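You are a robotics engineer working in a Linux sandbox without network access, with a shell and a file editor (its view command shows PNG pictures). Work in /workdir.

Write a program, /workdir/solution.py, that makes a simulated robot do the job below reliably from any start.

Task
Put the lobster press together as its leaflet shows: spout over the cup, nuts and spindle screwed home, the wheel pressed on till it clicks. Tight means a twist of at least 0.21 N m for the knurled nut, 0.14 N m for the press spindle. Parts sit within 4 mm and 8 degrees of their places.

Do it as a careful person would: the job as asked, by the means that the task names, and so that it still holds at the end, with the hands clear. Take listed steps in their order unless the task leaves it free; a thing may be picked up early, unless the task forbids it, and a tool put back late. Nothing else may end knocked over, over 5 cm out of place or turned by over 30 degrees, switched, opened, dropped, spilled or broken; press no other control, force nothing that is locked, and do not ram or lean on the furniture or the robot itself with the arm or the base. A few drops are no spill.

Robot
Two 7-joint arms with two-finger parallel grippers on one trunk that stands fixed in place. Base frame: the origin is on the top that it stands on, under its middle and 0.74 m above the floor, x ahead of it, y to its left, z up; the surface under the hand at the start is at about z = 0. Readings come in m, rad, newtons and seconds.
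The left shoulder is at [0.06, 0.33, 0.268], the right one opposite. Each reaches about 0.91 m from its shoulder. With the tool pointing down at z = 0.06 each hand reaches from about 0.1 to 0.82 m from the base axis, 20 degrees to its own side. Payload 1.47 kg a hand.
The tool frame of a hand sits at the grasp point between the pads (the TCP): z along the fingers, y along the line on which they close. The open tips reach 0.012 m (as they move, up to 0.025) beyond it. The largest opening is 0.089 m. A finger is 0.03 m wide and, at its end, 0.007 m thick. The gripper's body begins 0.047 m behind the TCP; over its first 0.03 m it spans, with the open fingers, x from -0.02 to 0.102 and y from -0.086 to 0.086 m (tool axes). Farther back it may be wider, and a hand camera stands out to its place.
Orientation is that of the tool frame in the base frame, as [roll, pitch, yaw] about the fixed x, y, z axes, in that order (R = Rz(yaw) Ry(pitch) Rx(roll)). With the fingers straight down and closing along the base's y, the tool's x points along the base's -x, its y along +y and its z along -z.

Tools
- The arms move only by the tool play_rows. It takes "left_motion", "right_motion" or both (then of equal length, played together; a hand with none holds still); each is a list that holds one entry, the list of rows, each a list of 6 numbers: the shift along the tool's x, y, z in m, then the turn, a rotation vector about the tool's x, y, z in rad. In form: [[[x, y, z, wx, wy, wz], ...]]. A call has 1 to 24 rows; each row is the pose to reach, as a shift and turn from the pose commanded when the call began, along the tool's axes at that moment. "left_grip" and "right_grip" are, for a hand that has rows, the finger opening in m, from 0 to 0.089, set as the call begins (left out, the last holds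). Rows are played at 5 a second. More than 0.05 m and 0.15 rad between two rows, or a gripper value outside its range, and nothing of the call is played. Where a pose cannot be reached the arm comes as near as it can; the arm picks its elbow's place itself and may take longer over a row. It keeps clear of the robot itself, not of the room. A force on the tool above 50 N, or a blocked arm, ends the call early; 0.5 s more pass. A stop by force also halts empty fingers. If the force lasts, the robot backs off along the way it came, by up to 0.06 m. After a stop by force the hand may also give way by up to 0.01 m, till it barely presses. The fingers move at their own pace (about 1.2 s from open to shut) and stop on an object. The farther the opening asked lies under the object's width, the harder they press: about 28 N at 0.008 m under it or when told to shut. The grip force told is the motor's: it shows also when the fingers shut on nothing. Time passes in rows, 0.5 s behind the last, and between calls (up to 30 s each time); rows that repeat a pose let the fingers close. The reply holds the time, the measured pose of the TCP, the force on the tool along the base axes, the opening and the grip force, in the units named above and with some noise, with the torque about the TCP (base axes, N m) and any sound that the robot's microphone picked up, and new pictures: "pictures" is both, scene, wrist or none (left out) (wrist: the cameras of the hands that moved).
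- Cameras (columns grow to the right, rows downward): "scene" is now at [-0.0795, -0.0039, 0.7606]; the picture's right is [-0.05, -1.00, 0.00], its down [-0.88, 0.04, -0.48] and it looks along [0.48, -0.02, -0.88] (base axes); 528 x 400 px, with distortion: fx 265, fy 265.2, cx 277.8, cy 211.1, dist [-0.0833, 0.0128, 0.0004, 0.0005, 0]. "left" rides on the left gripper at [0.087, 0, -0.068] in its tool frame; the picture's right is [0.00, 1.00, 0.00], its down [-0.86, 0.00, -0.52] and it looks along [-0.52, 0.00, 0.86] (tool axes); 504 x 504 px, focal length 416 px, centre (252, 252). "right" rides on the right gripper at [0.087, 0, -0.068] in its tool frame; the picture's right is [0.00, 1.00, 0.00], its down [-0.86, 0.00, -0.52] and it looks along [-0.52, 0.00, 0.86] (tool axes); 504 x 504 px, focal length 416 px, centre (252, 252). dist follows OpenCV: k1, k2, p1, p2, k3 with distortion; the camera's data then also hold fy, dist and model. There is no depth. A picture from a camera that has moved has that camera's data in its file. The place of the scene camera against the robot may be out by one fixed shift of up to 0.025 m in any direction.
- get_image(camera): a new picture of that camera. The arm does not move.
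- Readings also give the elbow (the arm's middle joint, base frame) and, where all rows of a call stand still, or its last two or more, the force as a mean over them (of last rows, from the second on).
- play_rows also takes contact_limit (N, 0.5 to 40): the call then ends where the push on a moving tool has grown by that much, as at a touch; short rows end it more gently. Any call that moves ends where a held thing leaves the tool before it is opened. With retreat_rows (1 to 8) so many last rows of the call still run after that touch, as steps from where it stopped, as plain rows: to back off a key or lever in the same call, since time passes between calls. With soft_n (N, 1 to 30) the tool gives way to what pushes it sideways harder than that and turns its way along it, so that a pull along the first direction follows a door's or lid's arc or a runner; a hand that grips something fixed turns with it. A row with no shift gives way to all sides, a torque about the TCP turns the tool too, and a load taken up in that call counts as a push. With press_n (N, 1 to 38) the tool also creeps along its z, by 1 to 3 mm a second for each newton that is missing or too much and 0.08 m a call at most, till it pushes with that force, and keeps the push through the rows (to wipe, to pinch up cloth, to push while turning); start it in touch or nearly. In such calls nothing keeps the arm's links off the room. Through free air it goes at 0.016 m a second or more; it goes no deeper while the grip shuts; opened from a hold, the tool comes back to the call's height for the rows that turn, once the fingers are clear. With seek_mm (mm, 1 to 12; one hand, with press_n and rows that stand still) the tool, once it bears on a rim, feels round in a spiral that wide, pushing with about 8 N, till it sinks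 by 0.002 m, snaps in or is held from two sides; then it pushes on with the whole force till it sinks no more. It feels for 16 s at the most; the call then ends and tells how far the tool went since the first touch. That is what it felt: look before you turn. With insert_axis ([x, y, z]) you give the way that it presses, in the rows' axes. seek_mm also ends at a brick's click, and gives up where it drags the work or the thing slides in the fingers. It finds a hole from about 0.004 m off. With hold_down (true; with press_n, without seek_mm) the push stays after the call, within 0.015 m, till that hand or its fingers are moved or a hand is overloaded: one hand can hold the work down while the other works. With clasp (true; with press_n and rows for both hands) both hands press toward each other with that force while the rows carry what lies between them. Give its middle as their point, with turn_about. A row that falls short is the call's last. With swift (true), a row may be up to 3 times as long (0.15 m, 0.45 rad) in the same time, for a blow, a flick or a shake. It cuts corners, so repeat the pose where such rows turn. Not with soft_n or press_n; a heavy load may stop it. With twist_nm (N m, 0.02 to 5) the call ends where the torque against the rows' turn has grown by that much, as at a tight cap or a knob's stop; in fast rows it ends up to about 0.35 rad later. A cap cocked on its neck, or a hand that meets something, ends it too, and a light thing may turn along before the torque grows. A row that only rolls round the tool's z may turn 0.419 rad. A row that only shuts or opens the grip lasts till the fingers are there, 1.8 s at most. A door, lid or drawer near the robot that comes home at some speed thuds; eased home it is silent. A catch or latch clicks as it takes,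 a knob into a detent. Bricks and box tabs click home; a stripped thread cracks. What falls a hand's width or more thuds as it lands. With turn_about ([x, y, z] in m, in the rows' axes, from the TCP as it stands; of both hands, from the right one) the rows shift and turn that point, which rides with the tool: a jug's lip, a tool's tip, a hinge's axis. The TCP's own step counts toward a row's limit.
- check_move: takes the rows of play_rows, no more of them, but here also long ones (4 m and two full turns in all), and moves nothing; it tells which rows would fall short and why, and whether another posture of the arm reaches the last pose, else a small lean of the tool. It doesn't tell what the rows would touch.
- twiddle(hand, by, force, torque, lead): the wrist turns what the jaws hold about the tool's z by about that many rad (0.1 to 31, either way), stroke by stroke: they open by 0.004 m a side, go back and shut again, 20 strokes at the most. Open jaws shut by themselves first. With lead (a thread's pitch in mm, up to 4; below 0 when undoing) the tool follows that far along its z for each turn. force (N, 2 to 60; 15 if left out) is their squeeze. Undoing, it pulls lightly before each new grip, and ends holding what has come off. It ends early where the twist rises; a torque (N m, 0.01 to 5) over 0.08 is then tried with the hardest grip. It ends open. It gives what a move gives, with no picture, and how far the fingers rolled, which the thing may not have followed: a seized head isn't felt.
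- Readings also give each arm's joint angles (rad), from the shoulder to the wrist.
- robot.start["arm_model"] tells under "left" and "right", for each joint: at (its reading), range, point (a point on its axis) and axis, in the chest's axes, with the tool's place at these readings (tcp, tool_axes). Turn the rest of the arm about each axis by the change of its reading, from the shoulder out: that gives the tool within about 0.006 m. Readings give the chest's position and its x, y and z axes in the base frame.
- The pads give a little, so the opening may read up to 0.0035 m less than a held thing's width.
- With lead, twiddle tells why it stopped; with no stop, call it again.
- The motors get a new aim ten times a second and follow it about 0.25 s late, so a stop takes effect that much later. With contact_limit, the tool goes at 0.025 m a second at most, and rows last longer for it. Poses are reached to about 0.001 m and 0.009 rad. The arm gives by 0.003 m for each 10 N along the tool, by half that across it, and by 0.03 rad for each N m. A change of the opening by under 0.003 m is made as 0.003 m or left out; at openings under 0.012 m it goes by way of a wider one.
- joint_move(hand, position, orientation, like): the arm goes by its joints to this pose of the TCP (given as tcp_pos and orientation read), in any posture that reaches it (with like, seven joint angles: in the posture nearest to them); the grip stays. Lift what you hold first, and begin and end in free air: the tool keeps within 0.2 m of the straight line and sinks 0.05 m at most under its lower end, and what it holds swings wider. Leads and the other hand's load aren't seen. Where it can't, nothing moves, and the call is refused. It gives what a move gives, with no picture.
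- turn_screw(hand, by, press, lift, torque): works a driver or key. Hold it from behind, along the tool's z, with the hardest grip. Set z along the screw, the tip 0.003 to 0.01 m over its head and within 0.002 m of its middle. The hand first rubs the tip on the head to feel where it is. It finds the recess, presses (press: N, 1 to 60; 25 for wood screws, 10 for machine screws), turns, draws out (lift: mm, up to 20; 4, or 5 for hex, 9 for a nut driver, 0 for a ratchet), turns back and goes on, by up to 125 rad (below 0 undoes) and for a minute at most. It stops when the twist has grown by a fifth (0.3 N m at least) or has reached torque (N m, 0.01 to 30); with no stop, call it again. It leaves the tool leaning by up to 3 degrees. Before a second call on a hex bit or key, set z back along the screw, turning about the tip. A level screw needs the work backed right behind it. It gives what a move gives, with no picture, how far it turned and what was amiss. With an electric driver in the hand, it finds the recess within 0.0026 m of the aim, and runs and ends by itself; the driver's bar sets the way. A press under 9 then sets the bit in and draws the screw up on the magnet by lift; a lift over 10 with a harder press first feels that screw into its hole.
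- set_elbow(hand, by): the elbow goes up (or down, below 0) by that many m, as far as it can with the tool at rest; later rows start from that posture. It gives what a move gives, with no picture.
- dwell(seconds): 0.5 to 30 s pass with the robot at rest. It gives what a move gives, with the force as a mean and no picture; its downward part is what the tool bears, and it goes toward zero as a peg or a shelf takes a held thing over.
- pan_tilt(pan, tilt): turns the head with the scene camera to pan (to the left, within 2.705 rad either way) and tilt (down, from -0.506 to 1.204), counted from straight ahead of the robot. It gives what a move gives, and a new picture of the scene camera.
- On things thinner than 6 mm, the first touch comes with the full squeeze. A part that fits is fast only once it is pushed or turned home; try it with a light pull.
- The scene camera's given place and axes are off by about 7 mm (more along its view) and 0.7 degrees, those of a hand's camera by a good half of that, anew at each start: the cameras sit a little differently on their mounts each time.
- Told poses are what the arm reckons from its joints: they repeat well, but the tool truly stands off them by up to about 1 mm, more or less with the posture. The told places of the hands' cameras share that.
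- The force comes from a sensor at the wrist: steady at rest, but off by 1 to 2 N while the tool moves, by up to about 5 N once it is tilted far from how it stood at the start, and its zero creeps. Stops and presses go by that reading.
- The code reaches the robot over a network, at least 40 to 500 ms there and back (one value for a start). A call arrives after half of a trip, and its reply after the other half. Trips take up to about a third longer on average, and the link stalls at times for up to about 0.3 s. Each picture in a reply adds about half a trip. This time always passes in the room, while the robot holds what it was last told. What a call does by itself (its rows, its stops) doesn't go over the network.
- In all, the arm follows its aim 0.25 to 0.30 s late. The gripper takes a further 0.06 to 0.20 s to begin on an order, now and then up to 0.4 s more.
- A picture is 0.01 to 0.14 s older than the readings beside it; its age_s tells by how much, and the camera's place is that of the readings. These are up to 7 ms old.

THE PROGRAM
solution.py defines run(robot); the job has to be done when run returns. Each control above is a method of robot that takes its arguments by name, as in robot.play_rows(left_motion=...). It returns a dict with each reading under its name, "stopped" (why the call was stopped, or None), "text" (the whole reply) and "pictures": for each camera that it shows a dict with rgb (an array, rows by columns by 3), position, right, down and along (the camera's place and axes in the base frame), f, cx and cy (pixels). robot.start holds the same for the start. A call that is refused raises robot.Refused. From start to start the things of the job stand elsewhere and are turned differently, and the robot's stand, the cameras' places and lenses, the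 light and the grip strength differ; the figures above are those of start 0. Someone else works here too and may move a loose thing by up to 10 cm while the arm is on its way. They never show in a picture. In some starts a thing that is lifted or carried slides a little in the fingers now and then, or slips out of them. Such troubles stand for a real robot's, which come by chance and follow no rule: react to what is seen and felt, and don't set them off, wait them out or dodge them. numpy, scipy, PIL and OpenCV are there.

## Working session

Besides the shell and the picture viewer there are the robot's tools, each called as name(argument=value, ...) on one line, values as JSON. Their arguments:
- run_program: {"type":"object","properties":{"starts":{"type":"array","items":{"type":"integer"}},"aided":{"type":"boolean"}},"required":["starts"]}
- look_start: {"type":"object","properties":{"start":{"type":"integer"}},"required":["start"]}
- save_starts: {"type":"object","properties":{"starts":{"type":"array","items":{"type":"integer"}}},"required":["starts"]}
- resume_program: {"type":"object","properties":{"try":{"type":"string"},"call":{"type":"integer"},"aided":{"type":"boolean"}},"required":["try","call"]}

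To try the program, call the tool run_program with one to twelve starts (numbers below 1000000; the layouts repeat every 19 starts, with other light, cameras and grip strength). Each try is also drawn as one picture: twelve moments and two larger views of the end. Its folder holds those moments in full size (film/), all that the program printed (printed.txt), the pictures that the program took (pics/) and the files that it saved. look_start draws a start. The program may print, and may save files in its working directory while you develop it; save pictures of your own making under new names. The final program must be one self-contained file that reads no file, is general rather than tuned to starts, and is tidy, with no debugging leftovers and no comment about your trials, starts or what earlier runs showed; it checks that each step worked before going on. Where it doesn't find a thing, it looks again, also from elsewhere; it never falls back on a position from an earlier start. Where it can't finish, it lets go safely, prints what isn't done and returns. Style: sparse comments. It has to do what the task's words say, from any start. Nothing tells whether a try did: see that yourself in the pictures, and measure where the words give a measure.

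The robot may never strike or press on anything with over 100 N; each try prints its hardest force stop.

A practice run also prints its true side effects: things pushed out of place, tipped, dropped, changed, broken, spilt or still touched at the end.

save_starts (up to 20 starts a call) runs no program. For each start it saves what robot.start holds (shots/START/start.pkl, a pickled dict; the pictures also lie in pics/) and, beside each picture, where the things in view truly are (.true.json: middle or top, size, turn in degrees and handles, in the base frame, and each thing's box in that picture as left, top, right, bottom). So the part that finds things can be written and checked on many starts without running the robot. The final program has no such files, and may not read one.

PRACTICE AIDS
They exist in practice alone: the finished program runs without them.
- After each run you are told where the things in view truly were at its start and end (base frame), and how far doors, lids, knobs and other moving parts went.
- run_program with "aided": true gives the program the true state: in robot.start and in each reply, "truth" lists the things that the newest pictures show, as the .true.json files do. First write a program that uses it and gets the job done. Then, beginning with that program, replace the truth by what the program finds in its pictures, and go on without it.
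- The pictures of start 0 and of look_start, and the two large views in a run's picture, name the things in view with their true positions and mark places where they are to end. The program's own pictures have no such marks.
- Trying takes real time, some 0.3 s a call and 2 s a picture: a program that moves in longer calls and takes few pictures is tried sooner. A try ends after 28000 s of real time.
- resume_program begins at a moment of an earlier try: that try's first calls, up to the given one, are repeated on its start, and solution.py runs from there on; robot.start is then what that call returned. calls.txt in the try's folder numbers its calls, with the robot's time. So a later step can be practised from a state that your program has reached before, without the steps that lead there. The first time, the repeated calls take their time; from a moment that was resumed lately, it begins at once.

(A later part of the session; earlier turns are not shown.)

```bash
cd /workdir && cat src/f_spot.py src/g_eyes.py
```

```text
# ---------------------------------------------------------------- telling parts in pictures

LYING_STILL = vec(0.004, 0.004, 0.0007, 0.002, 0.002, 0.05)
PROPPED = vec(0.004, 0.004, 0.004, 0.15, 0.15, 0.08)
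SMALL_BRASS = (FOOT, NUT, SPINDLE)
# Flipped about this height (mm), a part looks much the same.
WAISTS = {NUT: 9.5, SPINDLE: 35.3, CUP: 15.4, POT: 32.8, BASKET: 41, WHEEL: 8.8}


def coloured_right(view, thing):
    seen = view.shows(thing.dots) & ~thing.hides(thing.dots, view.pose.p)
    stuffs = thing.shape.stuffs
    stuff = next(s for s in ("brass", "copper", "wood", "steel") if s in stuffs)
    u, v = view.project(thing.dots[seen & (stuffs == stuff)]).round().astype(int).T
    if len(u) < 3:
        return False
    yellow, red = view.yellow[v, u], view.red[v, u]
    brass, copper = np.mean(yellow - red > 0.2), np.mean((red > 0.33) & (red > 0.7 * yellow))
    return {"brass": brass > 0.25, "copper": copper > 0.3, "wood": np.mean(yellow > 0.15) > 0.5,
            "steel": brass < 0.4 and copper < 0.5}[stuff]


def parallax(views, point):
    ways = [point - view.pose.p for view in views]
    return max((angle(a, b) for a in ways for b in ways), default=0.0)


def convincing(thing):
    return thing.score > (0.52 if thing.shape in (COLUMN, WHEEL, SPINDLE) else 0.58)


def with_spout(views, pose, covers=()):
    """The pot, turned about its axis to where the views show the spout; in doubt, turned little."""
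    body, step = Thing(POT_BODY, pose), 0.07 * min(norm(view.pose.p - pose.p) for view in views)
    turns = np.arange(-math.pi, math.pi, step)
    turned = [pose @ Pose(R=yaw_rot(a)) for a in turns]
    traces = ([Trace(view, SPOUT, p, 2, [body, *covers]) for view in views] for p in turned)
    support = [sum(t.weight @ (t.support(p) - 0.3) for t in some) for some, p in zip(traces, turned)]
    return Thing(POT, turned[np.argmax(support + 3 * np.exp(-np.abs(turns) / 0.4))])


class Spotter:
    """Finds the missing parts in the pictures that it is given. One seen from a single side is only a suspect."""

    def __init__(self, world):
        self.world, self.views, self.suspects = world, [], []

    def unexplained(self, view):
        """The pixels that no known thing accounts for."""
        lens = copy.copy(view)
        lens.free = view.free.copy()
        for thing in self.world.things():
            if thing.shape in (BASE, BOARD):
                points = thing.pose(thing.shape.edges(thing.pose.local(view.pose.p))[0])
                for u, v in view.project(points[view.shows(points)]).round().astype(int).tolist():
                    cv2.circle(lens.free, (u, v), 3, 0, -1)
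            else:
                for skin in thing.shape.skins:
                    lens.blank(thing.pose(skin), 2)
        return lens.free

    def witnesses(self, thing):
        """The views that show the thing best."""
        rated = []
        for view in self.views:
            seen, distance = view.shows(thing.dots), norm(thing.middle - view.pose.p)
            if seen.mean() > 0.3 and distance < 0.7:
                for cover in [view.robot, *self.world.things()]:
                    seen[seen] = ~cover.hides(thing.dots[seen], view.pose.p)
                if seen.mean() > (0.3 if thing.shape is BOARD else 0.5):
                    rated.append((seen.mean() / distance, view))
        views = []
        for _, view in sorted(rated, key=lambda r: -r[0]):
            if all(parallax([view, other], thing.middle) > 0.08 for other in views):
                views.append(view)
        return views[:4]

    def overlap(self, thing, but=None):
        """How deep the thing reaches into the bench or into anything known; below zero if it floats."""
        near = [t for t in self.world.things(but) if norm(t.middle - thing.middle) < t.shape.size + thing.shape.size]
        twins = [0.01 for t in near if t.shape in KIT and norm(t.middle - thing.middle) < 0.02]
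        return max([-thing.dots[:, 2].min(), *(-t.distance(thing.dots).min() for t in near), *twins])

    def laid_flat(self, thing):
        """The resting pose that is nearest to the thing's."""
        shape, pose = thing.shape, thing.pose
        tip = min((0, *shape.tips), key=lambda t: abs(math.radians(t) - thing.tilt))
        aside = unit(pose.axis * [1, 1, 0] + 1e-9)
        R = swing(pose.axis, math.cos(math.radians(tip)) * UP + math.sin(math.radians(tip)) * aside) @ pose.R
        pose = Pose(thing.middle - R @ shape.middle, R)
        floor = 0.0 if shape is BOARD else np.nan_to_num(self.world.floor(thing.middle[None]))[0]
        return pose.raised(floor - pose(shape.skin)[:, 2].min())

    def refine(self, views, thing, width, but=None):
        """The best pose near the given one: lying flat or, if that tells clearly more, propped on something."""
        covers, shape = self.world.things(but), thing.shape
        flat = fit(views, shape, self.laid_flat(thing), LYING_STILL, width, covers)
        level = np.ptp(np.nan_to_num(self.world.floor(flat.dots))) < 0.001
        alone = shape is COLUMN and flat.tilt < 0.1 or all(t.distance(flat.dots + 0.006 * UP).min() > 0.002 for t in covers)
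        if shape is BOARD or level and alone and flat.score > 0.64:
            return flat
        starts = [flat.pose, thing.pose]
        if shape.size < 0.04:
            starts += [flat.pose.turned(rot(0.45 * heading(a)), flat.middle).raised(0.004) for a in np.arange(6) * 1.05]
        propped = [fit(views, shape, pose, PROPPED, width, covers) for pose in starts]
        propped = max(propped, key=lambda t: t.evidence - 5000 * max(0, abs(self.overlap(t, but) + 0.001) - 0.003))
        plausible = -0.0045 < self.overlap(propped, but) < 0.0025 and propped.score > flat.score + 0.05 and propped.evidence > flat.evidence
        return propped if plausible or self.overlap(flat, but) > 0.002 else flat

    def hunches(self, view, shape, tips, centre, reach, free, count):
        """Poses that one view speaks for."""
        model = POT_BODY if shape is POT else shape
        slack = 3 if shape in (BRIDGE, BOARD) or len(tips) > 1 and shape not in SMALL_BRASS else 2
        pixel = norm(centre - view.pose.p) / view.f
        brass = cv2.blur(((view.yellow - view.red > 0.2) * free).astype(np.float32), (int(0.03 / pixel),) * 2)

        def floor(points):
            height = self.world.floor(points) * (shape is not BOARD)
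            if shape in SMALL_BRASS:
                share = sample(brass, view.project(points + UP * (np.nan_to_num(height)[:, None] + 0.02))[None])[0]
                height[share < 0.1] = np.nan
            return height

        for hunch in sweep(view, model, model.rests(tips, 3 * slack * pixel), centre, reach, free, slack, count, floor):
            if hunch.score > 0.17 and coloured_right(view, hunch) and self.overlap(hunch) < 0.009:
                loose = PROPPED if shape in (WHEEL, BRIDGE) else LYING_STILL
                found = fit([view], model, hunch.pose, loose, 4, [view.robot, *self.world.things()])
                if found.score > 0.45 and found.seen > 0.4:
                    yield Thing(shape, found.pose, found.score)

    def identify(self, view, hunch, free):
        """The best of all the readings of what lies there, judged in every view that shows it."""
        def merit(thing):
            return thing.evidence + 0.25 * abs(thing.evidence) * (thing.tilt < 0.7 and thing.shape not in SMALL_BRASS)

        views, covers = self.witnesses(hunch) or [view], self.world.things()
        rivals, place = [hunch], view.at_height(view.project(hunch.middle), 0.02)
        if hunch.shape is POT:
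            rivals = [with_spout(views, fit(views, POT_BODY, hunch.pose, LYING_STILL, 7, covers).pose)]
        for shape in SMALL_BRASS if hunch.shape in SMALL_BRASS else ():
            for tip in (0, *shape.tips):
                rivals += self.hunches(view, shape, [tip], place, 0.025, free, 1)
        found = sorted((fit(views, r.shape, self.laid_flat(r), LYING_STILL, 7, covers) for r in rivals), key=merit)
        best = max((self.refine(views, t, 6) for t in found[-3:]), key=merit)
        if best.shape in WAISTS and (best.tilt > 0.7 or best.score < 0.64):
            twin = Thing(best.shape, best.pose @ Pose(2 * MM * WAISTS[best.shape] * UP, np.diag([1.0, -1, -1])))
            best = max(best, self.refine(views, with_spout(views, twin.pose) if twin.shape is POT else twin, 6), key=merit)
        best.backers = [v for v, score in zip(views, best.scores) if score > 0.5]
        return best

    def wanted(self, shape):
        return self.world.board is None if shape is BOARD else self.world.missing(shape) > 0

    def study(self, view, upset=()):
        """Looks for everything that is missing; the `upset` shapes also lying down or upside down."""
        centre = view.at_height(view.centre - [0, 30], 0)
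        for shape in filter(self.wanted, (BOARD, *KIT)):
            free, tried = self.unexplained(view), []
            tips = (0, *shape.tips) if shape in SMALL_BRASS or shape in upset else (0,)
            for hunch in self.hunches(view, shape, tips, centre, 0.3, free, 4):
                if not self.wanted(shape) or self.overlap(hunch) > 0.009 or any(norm(hunch.middle - p) < 0.025 for p in tried):
                    continue
                found = self.identify(view, hunch, free)
                if not convincing(found) or self.overlap(found) > 0.005 or not self.wanted(found.shape):
                    continue
                tried.append(found.middle)
                self.suspects = [s for s in self.suspects if s.shape is not found.shape or norm(s.middle - found.middle) > 0.03]
                if parallax(found.backers, found.middle) < 0.22:
                    self.suspects.append(found)
                elif shape is BOARD:
                    self.world.board = found
                else:
                    self.world.loose.append(found)
        self.suspects = [s for s in self.suspects if self.wanted(s.shape) and self.overlap(s) < 0.005]
        view.vote_maps.clear()


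# ---------------------------------------------------------------- finding things

FIRMLY_HELD = vec(0.0005, 0.0003, 0.002, 0.003, 0.003, 0.003)
LOOSELY_HELD = vec(0.003, 0.0006, 0.003, 0.01, 0.06, 0.01)
SEATED = vec(0.001, 0.001, 0.001, 0.005, 0.005, 0.04)
FINGER_EDGES = [[(15, 46.4, 11.5), (15, 50.4, 11.5)], [(12, 44.4, 11.2), (-11, 44.4, 11.2)],
                [(-14.05, 44.4, 8.2), (-14.05, 44.4, -8.8)], [(15, 52.2, 10), (15, 52.2, -4)]]
FINGERS = Shape("fingers", [Tube([(0, 0, -60), (0, 0, -61)], 0.1)],
                [np.array(edge) * [1, side, 1] for edge in FINGER_EDGES for side in (-1, 1)], math.tau, 1)


def mount_by_fingers(views, mount):
    """Shifts the camera so that the wide-open fingers are where all the pictures show them."""
    lens = copy.copy(views[0])
    lens.pose = mount
    field = np.mean([v.field / np.sqrt(norm(v.field)[..., None] + 1e-9) for v in views], 0)
    field = cv2.GaussianBlur(field.astype(np.float32), (0, 0), 1.2)
    points, along = (np.vstack(x) for x in zip(*FINGERS.creases))
    tx, ty = unit(lens.project(points + 1e-4 * along) - lens.project(points)).T
    across, deep = np.arange(-13, 13.1, 0.5) * MM, np.arange(-12, 12.1, 1.0) * MM
    shifts = np.stack(np.meshgrid(across, across, deep), -1).reshape(-1, 3) @ mount.R.T
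    scores = []
    for some in np.array_split(shifts, 16):
        found = sample(field, lens.project(points - some[:, None]))
        scores.append(found[..., 0] @ (ty * ty - tx * tx) - found[..., 1] @ (2 * tx * ty))
    return mount.shifted(shifts[np.concatenate(scores).argmax()])


def calibrate(views, base, mount):
    """Fits the camera's mount and the base's pose together, to the fingers and the base as seen from several sides.
    Also tells how well each view agrees."""
    loose = vec(0.004, 0.004, 0.004, 0.006, 0.006, 0.006, 0.02, 0.02, 0.0005, 0.001, 0.001, 0.03)
    x = np.zeros(12)
    near = [copy.copy(v) for v in views]
    for view in near:
        view.free = view.frame

    def posed(x):
        d = x * loose
        camera = nudged(mount, vec(0, 0, 0), d[:6])
        for view, twin in zip(views, near):
            view.pose, twin.pose = view.tool @ camera, camera
        return camera, [nudged(base, base.p, d[6:])] * len(views) + [Pose()] * len(near)

    for spread in (6, 4.5, 3, 2, 1.5, 1.2, 1, 0.8, 0.7):
        pose = posed(x)[1][0]
        traces = [Trace(v, BASE, pose, math.ceil(2.2 * spread + 1), v.cover) for v in views]
        traces += [Trace(v, FINGERS, Pose(), 3) for v in near]
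        slopes = [[t.shift(p) / 0.01 for t, p in zip(traces, posed(x + 0.01 * e)[1])] for e in np.eye(12)]
        x = settle(traces, [np.stack(s, 1) for s in zip(*slopes)], x, [spread] * 3)
    camera, poses = posed(x)
    scores = np.array([t.weight @ t.support(p) / (t.weight.sum() + 2) for t, p in zip(traces, poses)])
    return camera, poses[0], np.minimum(scores[:len(views)], scores[len(views):].max())


def vantage(target, distance, yaw, lean=0.0):
    """The tool pose that puts the target in the open part of the hand camera's picture."""
    R = tool_down(yaw, lean)
    return Pose(target - R @ (CAMERA + distance * vec(-0.39, 0, 0.92)), R)


class Chart:
    """How much each spot of the bench still needs looking at."""

    def __init__(self, world, hands, near, spread):
        spots = np.stack(np.meshgrid(np.arange(-0.05, 0.9, 0.025), np.arange(-1, 1, 0.025), [0.012]), -1).reshape(-1, 3)
        spots[:, 2] += world.floor(spots)
        spots = spots[~np.isnan(spots[:, 2])]
        room = np.min([MAST.distance(spots), *(norm((spots - hand.arm.foot)[:, :2]) - 0.06 for hand in hands)], 0)
        behind = (np.abs(world.leaflet.pose.local(spots) - [0.2, 0, 0]) < [0.2, 0.21, 1]).all(1)
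        self.world, self.hands, self.spots = world, hands, spots[(room > 0.015) & ~behind]
        self.need = 1 / (1 + (norm((self.spots - near)[:, :2]) / spread) ** 3)

    def framed(self, view, points):
        inside = np.abs(view.project(points) - view.centre).max(1) < view.centre.min() - 25
        return inside & view.shows(points) & (norm(points - view.pose.p) < 0.56)

    def visible(self, view, points):
        seen = self.framed(view, points)
        for cover in [view.robot, *self.world.things()]:
            seen[seen] = ~cover.hides(points[seen], view.pose.p)
        return seen

    def mark(self, view):
        self.need[self.framed(view, self.spots)] *= 0.7
        self.need[self.visible(view, self.spots)] *= 0.1

    def outlooks(self, suspect):
        """Hands and tool poses, first those that show the suspect from a new side and the most of what is needed."""
        points, need, targets = self.spots, self.need, []
        if suspect is None:
            for spot in points[np.argsort(-need)[:500]]:
                if all(norm(spot - t) > 0.09 for t in targets):
                    targets.append(spot)
        else:
            targets = [suspect.middle + 0.05 * heading(a) for a in np.arange(4) * math.pi / 2] + [suspect.middle]
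            points, need = np.vstack([points, suspect.dots[::8]]), np.r_[need, np.full(len(suspect.dots[::8]), 15.0)]
        options = []
        for hand, target, yaw in itertools.product(self.hands, targets, np.arange(12) * math.pi / 6):
            pose = vantage(target, 0.4 if suspect is None else 0.36, yaw)
            if 0.22 < norm((pose.p - hand.arm.foot)[:2]) < 0.62 and self.world.walls(pose.p) > 0.1:
                lens = copy.copy(hand.lens)
                lens.pose = pose @ hand.mount
                if suspect is None or all(parallax([lens, v], suspect.middle) > 0.4 for v in suspect.backers):
                    shift, turn = hand.pose.gap_to(pose)
                    ease = 1 / (1 + 0.3 * shift + 0.08 * turn + 0.4 * hand.parked)
                    options.append((need[self.framed(lens, points)].sum() * ease, ease, lens, hand, pose))
        options.sort(key=lambda o: -o[0])
        trunks = self.hands[0].trunk() + self.hands[1].trunk()
        for first in range(0, min(len(options), 150), 30):
            for option in options[first:first + 30]:
                option[2].robot = trunks
            rated = sorted(options[first:first + 30], key=lambda o: -need[self.visible(o[2], points)].sum() * o[1])
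            yield from (option[3:] for option in rated)


class Eyes:
    def __init__(self, link, world, hands):
        self.link, self.world, self.hands = link, world, hands

    def overview(self, picture):
        view = View(picture, told_pose(picture))
        view.robot = self.hands[0].body() + self.hands[1].body()
        return view

    def find_press(self):
        """Finds the base and the leaflet with the head camera."""
        for pan, tilt in ((None, None), (0, 1.05), (-0.4, 1.0), (0.4, 1.0), (0, 0.8)):
            reply = self.link.call("pan_tilt", pan=pan, tilt=tilt) if tilt else self.link.call("get_image", camera="scene")
            view = self.overview(reply["pictures"]["scene"])
            rests = [Pose(R=yaw_rot(a)) for a in np.arange(-0.36, 0.37, 0.06)]
            hunch = sweep(view, BASE, rests, vec(0.4, 0, 0), 0.45, view.free)[0]
            if hunch.score > 0.38:
                base = fit([view], BASE, hunch.pose, vec(0.01, 0.01, 0.015, 0.005, 0.005, 0.05), 3, [view.robot])
                rests = [Pose(UP * base.pose.p[2], yaw_rot(base.pose.yaw + a)) for a in np.arange(-0.3, 0.31, 0.03)]
                hunches = sweep(view, LEAFLET, rests, base.pose((0.15, 0, 0)), 0.2, view.free, count=4)
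                leaflet = max((fit([view], LEAFLET, h.pose, vec(0.01, 0.01, 0.002, 0.002, 0.002, 0.03), 3, [view.robot])
                               for h in hunches), key=lambda t: t.score)
                if leaflet.score > 0.4:
                    for thing in (base, leaflet):
                        thing.pose = Pose(thing.pose.p * [1, 1, 0], yaw_rot(thing.pose.yaw))
                    self.world.base, self.world.leaflet, self.world.doubt = base, leaflet, 0.03
                    return
        raise Setback("the press is not in sight")

    def visit(self, hand, poses):
        """Takes a picture from the first of the poses that the hand can get to."""
        outline, other = hand.outline(WIDE), hand.other.parked_body()
        roomy = (p for p in poses if self.world.clearance(outline.at(p))[0] > 0.03 and hand.strain([p], other, 1.6) < 1.6)
        for pose in itertools.islice(roomy, 3):
            hand.other.park()
            with suppress(Setback):
                hand.travel(pose, grip=WIDE)
                return hand.look()
        return None

    def calibrate(self, hand):
        """Measures the hand's camera and the base in three views, replacing any view that disagrees."""
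        world, views, scores = self.world, [], [0.0]
        target, rough = world.base.pose((-0.025, 0, 0.03)), world.base.pose
        rests = [Pose(R=yaw_rot(rough.yaw + a)) for a in (-0.04, -0.02, 0, 0.02, 0.04)]
        for _ in range(6):
            if len(views) == 3:
                views.pop(np.argmin(scores))
            free = [a for a in np.arange(0, math.tau, 0.26) if all(abs(wrap(a - v.tool.yaw)) > 1.4 for v in views)]
            free.sort(key=lambda a: abs(wrap(a - hand.pose.yaw)))
            views += filter(None, [self.visit(hand, [vantage(target, d, a + math.pi) for a in free for d in (0.4, 0.46)])])
            if len(views) < 2:
                continue
            mount = mount_by_fingers(views, hand.mount)
            for view in views:
                view.mount_on(view.tool, mount, view.gap)
                view.cover = [view.robot, world.leaflet]
            found = [sweep(v, BASE, rests, rough.p, 0.07, v.free, slack=4)[0].pose.p for v in views]
            mount, site, scores = calibrate(views, Pose(np.median(found, 0), rough.R), mount)
            log("  calibrate", hand.name, scores, site.p)
            if len(views) == 3 and min(scores) > 0.72:
                break
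        if np.median(scores) < 0.55:
            raise Setback("the press doesn't look as expected")
        hand.mount, hand.site, hand.lens = mount, site, views[0]
        level = Pose(site.p * [1, 1, 0], yaw_rot(site.yaw))
        world.leaflet.pose = level @ rough.inv() @ world.leaflet.pose
        world.base.pose, world.doubt = level, 0.0
        return views

    def search(self, near, spread, views=(), upset=(), limit=16):
        """Looks over the bench, from `near` outward, until nothing is missing."""
        spotter, chart, checked = Spotter(self.world), Chart(self.world, self.hands, near, spread), []
        spotter.views = list(views)
        for view in views:
            chart.mark(view)
            spotter.study(view, upset)
        for _ in range(limit):
            if not any(map(spotter.wanted, (BOARD, *KIT))):
                return
            suspect = max((s for s in spotter.suspects if sum(norm(s.middle - p) < 0.03 for p in checked) < 2),
                          key=lambda s: s.score, default=None)
            if suspect is not None:
                checked.append(suspect.middle)
            views = (self.visit(hand, [pose]) for hand, pose in chart.outlooks(suspect))
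            view = next((v for v in views if v is not None), None)
            if view is not None:
                chart.mark(view)
                spotter.views.append(view)
                spotter.study(view, upset)

    def confirm(self, part, view):
        """Measures a loose part anew from close by; False if it is no longer there."""
        spotter, shape, views = Spotter(self.world), part.shape, [*part.close_views[-3:], view]
        starts = [part]
        if len(views) == 1:
            rest = part.pose.shifted(-part.middle * [1, 1, 0])
            starts += sweep(view, shape, [rest], part.middle, 0.025, view.free, slack=3, count=1)
        found = max((spotter.refine(views, t, 6 if len(views) == 1 else 3, part) for t in starts), key=lambda t: t.evidence)
        if shape is POT:
            found = spotter.refine(views, with_spout(views, found.pose), 3, part)
        log("   confirm", (found.middle - part.middle) * 1000, found.score, found.scores, found.tilt, found.seen, view.n)
        if min(found.score, found.scores[-1] + 0.05) < 0.48 or not coloured_right(view, found):
            return False
        part.pose, part.close_views = found.pose, views
        return True

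    def check_hold(self, hand):
        """Measures how the held part sits between the pads: it may have sunk, or also turned."""
        view, shape, tool = hand.look(), hand.held.shape, hand.pose
        expected, pinch, plumb = tool @ hand.held.pose, tool((0, 0, 0.017)), swing(tool.axis, -UP) @ tool.R
        sunk = max((fit([view], shape, expected.raised(-dz), FIRMLY_HELD, 3, frame=plumb, about=pinch)
                    for dz in (0, 0.003, 0.006)), key=lambda t: t.evidence)
        shifts = np.stack(np.meshgrid(np.arange(-14, 15), [0], np.arange(-14, 23)), -1).reshape(-1, 3) * MM @ tool.R.T
        hunches = []
        for tip in np.arange(-10, 11) * 0.03 if sunk.score < 0.58 else ():
            pose = expected.turned(rot(tip * tool.R[:, 1]), pinch)
            score = scan(view, view.votes(3) * view.free, pose, [x[::2] for x in shape.edges(pose.local(view.pose.p))], shifts)
            hunches.append(Thing(shape, pose.shifted(shifts[score.argmax()]), score.max()))
        starts = [sunk, *sorted(hunches, key=lambda t: -t.score)[:4]]
        slid = max((fit([view], shape, t.pose, LOOSELY_HELD, 5, frame=tool.R, about=pinch) for t in starts),
                   key=lambda t: t.evidence)
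        for f in (sunk, slid):
            d = tool.inv() @ f.pose
            log("   inhand", (d(shape.middle) - hand.held.middle) * 1000, rotvec(d.R @ hand.held.pose.R.T) * 1000, f.score, f.evidence, view.n)
        found = slid if slid.score > max(sunk.score + 0.07, 0.55) and slid.evidence > sunk.evidence else sunk
        hand.held.pose = tool.inv() @ found.pose

    def face(self, hand):
        """Pictures of the press from the front left and right, where the spout stands out."""
        target, turns = hand.site((-0.05, 0, 0.05)), vec(0.9, 0.6, 1.2, 0.3, 1.5)
        sides = [[vantage(target, d, hand.site.yaw + side * a) for a in turns for d in (0.3, 0.38)] for side in (-1, 1)]
        sides.sort(key=lambda poses: hand.pose.gap_to(poses[0])[1])
        return list(filter(None, (self.visit(hand, poses) for poses in sides)))

    def inspect(self, hand, shape, place):
        """The part that should sit at the place, as it shows from near the hand or else from two more sides."""
        goal, views = hand.site @ place, shape is POT and self.face(hand) or [hand.look()]
        covers = [t for t in self.world.things() if t.pose.gap_to(goal)[0] > 0.02 or t.shape is not shape]
        for turn in (0, 2.1, -2.1):
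            if turn:
                yaws = views[0].tool.yaw + math.pi + turn + vec(0, 0.5, -0.5, 1, -1)
                views += filter(None, [self.visit(hand, [vantage(goal(shape.middle), d, a) for a in yaws for d in (0.25, 0.36)])])
            seated = fit(views, shape, goal, SEATED, 4, covers)
            if shape is POT:
                seated = fit(views, shape, with_spout(views, seated.pose, covers).pose, SEATED, 3, covers)
            log("   inspect", (seated.pose.p - goal.p) * 1000, seated.pose.gap_to(goal)[1], seated.score, seated.seen, views[-1].n)
            if seated.score > 0.55:
                return seated
        starts = [goal.raised(dz) for dz in (0, 0.005, 0.01)]
        return max((fit(views, shape, pose, PROPPED, 8, covers) for pose in starts), key=lambda t: t.evidence)
```

```bash
cd /workdir && cat src/h_grasp.py
```

```text
# ---------------------------------------------------------------- choosing a grasp

# Cost, point between the pads, width there and how far the tips reach past that point (mm).
HOLDS = {
    CUP: [(0, (0, 0, 20), 42, 10), (0.6, (0, 0, 26), 42, 5)],
    POT: [(0, (0, y, 50), 6, 14) for y in (-43.3, 43.3)],
    BASKET: [(0, (0, 0, 74), 82, 7)] + [(0.8, (0, y, 74), 6, 7) for y in (-38.3, 38.3)],
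    RAM: [(0, (0, 0, 89), 27.8, 11)],
    FOOT: [(0, (0, 0, 10), 31.8, 6), (0.7, (0, 0, 14), 31.8, 3.5)],
    COLUMN: [(0, (0, 0, 88), 22.4, 10), (1.0, (0, 0, 66), 21, 3.5)],
    BRIDGE: [(abs(x) / 30, (x, 0, 10), 30, 6.5) for x in (0, -22, 22, -45, 45)],
    NUT: [(0, (0, 0, 10), 29, 6.5), (0.7, (0, 0, 13), 29, 3)],
    SPINDLE: [(0, (0, 0, 35.5), 27.6, 4.5)],
    WHEEL: [(0, (0, 0, 17), 23.8, 3.5)],
}
BOTTOM_HOLDS = {CUP: (0, (0, 0, 10), 41, 9), BASKET: (0, (0, 0, 9), 82, 7), RAM: (0, (0, 0, 3.5), 72.6, 5),
                NUT: (0, (0, 0, 9), 29, 6.5), SPINDLE: (0, (0, 0, 35.5), 27.6, 4.5)}
SCREW_HOLDS = {NUT: (0, (0, 0, 10), 29, 4.5), SPINDLE: (0, (0, 0, 36.5), 27.6, 4.5)}
HOVER = 0.029
LEANS = (0, 0.35, -0.35, 0.6, -0.6, 0.8, -0.8, 1.0, -1.0, 1.55, -1.55)


class Grasp:
    """A tool pose in the part's frame; spinning it about the part's axis by any of `spins` is as good."""

    def __init__(self, cost, tool, width, spins):
        self.cost, self.tool, self.width, self.spins = cost, tool, width, spins

    def on(self, pose, spin):
        return pose @ Pose(R=yaw_rot(spin)) @ self.tool


def spins_of(shape):
    return np.arange(0, math.tau - 0.01, shape.period or math.tau / 36)


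@cache
def grasps(shape):
    """The ways to hold a part. Those from the bottom serve to lay it on its side if it is upside down."""
    turns = {POT: np.arange(18) * math.tau / 18, WHEEL: np.arange(4) * math.tau / 24}.get(shape, [0.0])
    holds, found = [(hold, lean, 0.0) for hold in HOLDS[shape] for lean in LEANS], []
    if shape in BOTTOM_HOLDS:
        holds += [(BOTTOM_HOLDS[shape], lean, math.pi) for lean in LEANS[5:]]
    for ((cost, point, width, past), lean, flip), turn in itertools.product(holds, turns):
        R = tool_down(0, lean + flip)
        upright = ((0, 0.0), (8, 1.2), (-8, 1.2)) if shape.period == 0 and width > 10 else ((0, 0.0),)
        for aside, price in ((9, 0.8), (0, 1.3), (-9, 2.2)) if lean else upright:
            spot = vec(aside * MM * np.sign(lean or 1), 0, tip_depth(width * MM) - past * MM)
            tool = Pose(R=yaw_rot(turn)) @ Pose(vec(*point) * MM - R @ spot, R)
            found.append(Grasp(cost + price + 1.2 * abs(lean), tool, width * MM, spins_of(shape)))
    return sorted(found, key=lambda g: g.cost)


class Plan:
    def __init__(self, cost, hand, part, goal, grasp, take, leave):
        self.cost, self.hand, self.part, self.goal, self.grasp = cost, hand, part, goal, grasp
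        (self.spin, self.opening), (self.end_spin, self.release) = take, leave

    @property
    def tool(self):
        return self.grasp.on(self.part.pose, self.spin)


class Planner:
    def __init__(self, world, hands):
        self.world, self.hands, self.failed = world, hands, []

    def stances(self, shape, pose, grasp, but=None):
        """(cost, tool pose, spin, opening) for each way in which the gripper fits round the part there."""
        spins = [s for s in grasp.spins if grasp.on(pose, s).axis[2] < -0.35]
        if not spins:
            return []
        tools, itself, found = [grasp.on(pose, s) for s in spins], Thing(shape, pose), {}
        for play, price in ((0.007, 0.0), (0.0032, 0.5)):
            opening = min(grasp.width + 2 * play + (0.004 if grasp.width < 0.01 else 0), WIDE)
            balls = gripper_balls(opening)
            sink = tip_depth(grasp.width) - tip_depth(opening)
            stages = [balls.at(*(backed(t, d) for t in tools)) for d in (-sink, 0.015, 0.03, 0.06, 0.1)]
            own = (itself.distance(stages[0].centres) - balls.radii).min(1)
            fitting = np.flatnonzero((own > 0.0008) & (stages[0].lowest() > 0.0012))
            if not len(fitting):
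                continue
            rooms = np.min([self.world.clearance(Balls(s.centres[fitting], s.radii), but=but) for s in stages], 0)
            for i, room in zip(fitting, rooms):
                cost = price + 0.9 * max(0, 1 - room / 0.003) + 0.5 * max(0, 1 - room / 0.015)
                if room > 0.0008 and (i not in found or cost < found[i][0]):
                    found[i] = cost, tools[i], spins[i], opening
        return list(found.values())

    def finger_room(self, tool, opening, but=None):
        balls = gripper_balls(opening).at(tool, backed(tool, 0.015), backed(tool, 0.03))
        return min(self.world.clearance(balls, but).min(), balls.lowest().min())

    def easiest(self, hand, stances, before, other, limit=math.inf, lead=None):
        """The cheapest stance that the arm can come to: along the fingers or, given a lead, from straight above."""
        def extra(tool):
            repeats = sum(h is hand and t.gap_to(tool)[0] < 0.025 and t.gap_to(tool)[1] < 0.6 for h, t in self.failed)
            return 0.06 * before.gap_to(tool)[1] + 2 * repeats

        best = limit, None
        for cost, tool, spin, opening in sorted(((c + extra(t), t, *rest) for c, t, *rest in stances), key=lambda s: s[0]):
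            if cost >= best[0] - 0.15:
                break
            if 0.13 < norm((tool.p - 0.25 * tool.axis - hand.arm.foot)[:2]) < 0.8:
                way = [backed(tool, 0.11), backed(tool, 0.03)] if lead is None else [tool.raised(lead + HOVER)]
                strain = hand.strain([*way, tool], other, best[0] - cost)
                if cost + strain < best[0]:
                    best = cost + strain, (spin, opening)
        return best

    def options(self, shape, pose, but=None, tightness=math.inf):
        """The grasps, each with a hand, by which a part can be held in this pose."""
        bodies = {hand: hand.other.parked_body() for hand in self.hands}
        for grasp in grasps(shape):
            stances = [s for s in self.stances(shape, pose, grasp, but) if s[0] < tightness]
            stances = stances[::2 if len(stances) > 8 else 1]
            yield from ((grasp, hand) for hand in bodies if self.easiest(hand, stances, hand.pose, bodies[hand], 3.5)[1])

    def plan(self, part, goal, lead, limit=9.0, among=None, but=None):
        """The best way to take the part and leave it at the goal, or None."""
        best, but = None, but or part
        bodies = {hand: hand.other.parked_body() for hand in self.hands}
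        for grasp in grasps(part.shape):
            hands = [hand for hand in self.hands if grasp.cost < limit and (among is None or (grasp, hand) in among)]
            leaves = hands and self.stances(part.shape, goal, grasp, but)
            takes = leaves and self.stances(part.shape, part.pose, grasp, but)
            for hand in hands if takes else ():
                reach = norm((part.pose.p - hand.arm.foot)[:2])
                cost = grasp.cost + 0.15 * hand.parked + 2.5 * max(0.0, reach - 0.45)
                taking, take = self.easiest(hand, takes, hand.pose, bodies[hand], limit - cost - min(t[0] for t in leaves))
                if take is not None:
                    tool = grasp.on(part.pose, take[0])
                    leaving, leave = self.easiest(hand, leaves, tool, bodies[hand], limit - cost - taking, lead)
                    if leave is not None:
                        limit = cost + taking + leaving
                        best = Plan(limit, hand, part, goal, grasp, take, leave)
        return best

    def free_spots(self, hand, shape, but=None):
        """Level places with room round them, those that both hands reach easily first."""
        spots = np.stack(np.meshgrid(np.arange(0.15, 0.6, 0.02), np.arange(-0.7, 0.7, 0.02), [0.03]), -1).reshape(-1, 3)
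        others = [t for t in self.world.things(but) if t.shape is not BOARD]
        room = np.min([self.world.walls(spots) - 0.08, self.world.base.distance(spots) - 0.02,
                       *(t.distance(spots - 0.02 * UP) for t in others)], 0)
        reaches = [norm((spots - h.arm.foot)[:, :2]) for h in (hand, hand.other)]
        cost = np.abs(reaches[0] - 0.38) + 0.3 * np.maximum(reaches[1] - 0.55, 0) - 4 * np.minimum(room - shape.size, 0.07)
        floors = np.array([self.world.floor(spots + (shape.size + 0.012) * heading(a)) for a in np.arange(8) * math.pi / 4])
        spots[:, 2] = np.nan_to_num(floors[0])
        if self.world.board is not None:
            pegs = np.min([s.distance(self.world.board.pose.local(spots + 0.01 * UP)) for s in BOARD.solids[1:]], 0)
            cost += 4 * np.maximum(0.03 + shape.size - pegs, 0)
            room = np.minimum(room, pegs)
        cost[~(room > shape.size + 0.012) | (np.ptp(floors, axis=0) != 0)] = math.inf
        found = []
        for i in np.argsort(cost)[:np.isfinite(cost).sum()]:
            if all(norm(spots[i] - p) > 0.09 for p in found):
                found.append(spots[i])
        return found[:4]

    def rests(self, hand, shape, but=None):
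        """Poses on free spots in which a part stays, the most upright first."""
        spots = self.free_spots(hand, shape, but)
        for tip in (0, *shape.tips)[shape is SPINDLE:]:
            yaws = np.arange(4) * math.pi / 2 if tip or shape in (POT, BRIDGE) else [0.0]
            yield [shape.resting(tip, yaw).shifted(spot) for spot in spots for yaw in yaws]

    def staging(self, part, goal=None, lead=0.0):
        """A way to put the part down elsewhere: from where it can go on to the goal, more upright, or freer to be stood up."""
        shape, makeshift = part.shape, None
        here = list(self.options(shape, part.pose, part))
        there = goal and here and list(self.options(shape, goal, part))
        hands = list(dict.fromkeys(hand for _, hand in here))
        for rests in zip(*(self.rests(hand, shape, part) for hand in hands)):
            plans = filter(None, (self.plan(part, rest, 0.0, among=here) for rest in itertools.chain(*zip(*rests))))
            for plan in sorted(itertools.islice(plans, 5), key=lambda p: p.cost):
                staged = Thing(shape, plan.goal)
                if goal is None or staged.tilt < part.tilt - 0.4 or self.plan(staged, goal, lead, among=there, but=part):
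                    return plan
                if makeshift is None and any(g.tool.axis[2] < -0.5 for g, _ in self.options(shape, plan.goal, part)):
                    makeshift = plan
        return makeshift

    def imagining(self, loose, placed):
        """A planner for the bench as it would be with these parts."""
        world, hands = copy.copy(self.world), [copy.copy(hand) for hand in self.hands]
        world.loose, world.placed = loose, placed
        for hand in hands:
            hand.world = world
        return Planner(world, hands)

    def unblocking(self, part):
        """A way to take off a loose neighbour that keeps the fingers from the part."""
        others = sorted((t for t in self.world.loose if t is not part), key=lambda t: t.distance(part.dots).min())
        near = [t for t in others[:4] if t.distance(part.dots).min() < 0.1]
        for some in [[t] for t in near] + [near]:
            cleared = self.imagining([t for t in others if t not in some], self.world.placed)
            plan = any(cleared.options(part.shape, part.pose)) and next(filter(None, map(self.staging, some)), None)
            if plan:
                return plan
        return None
```

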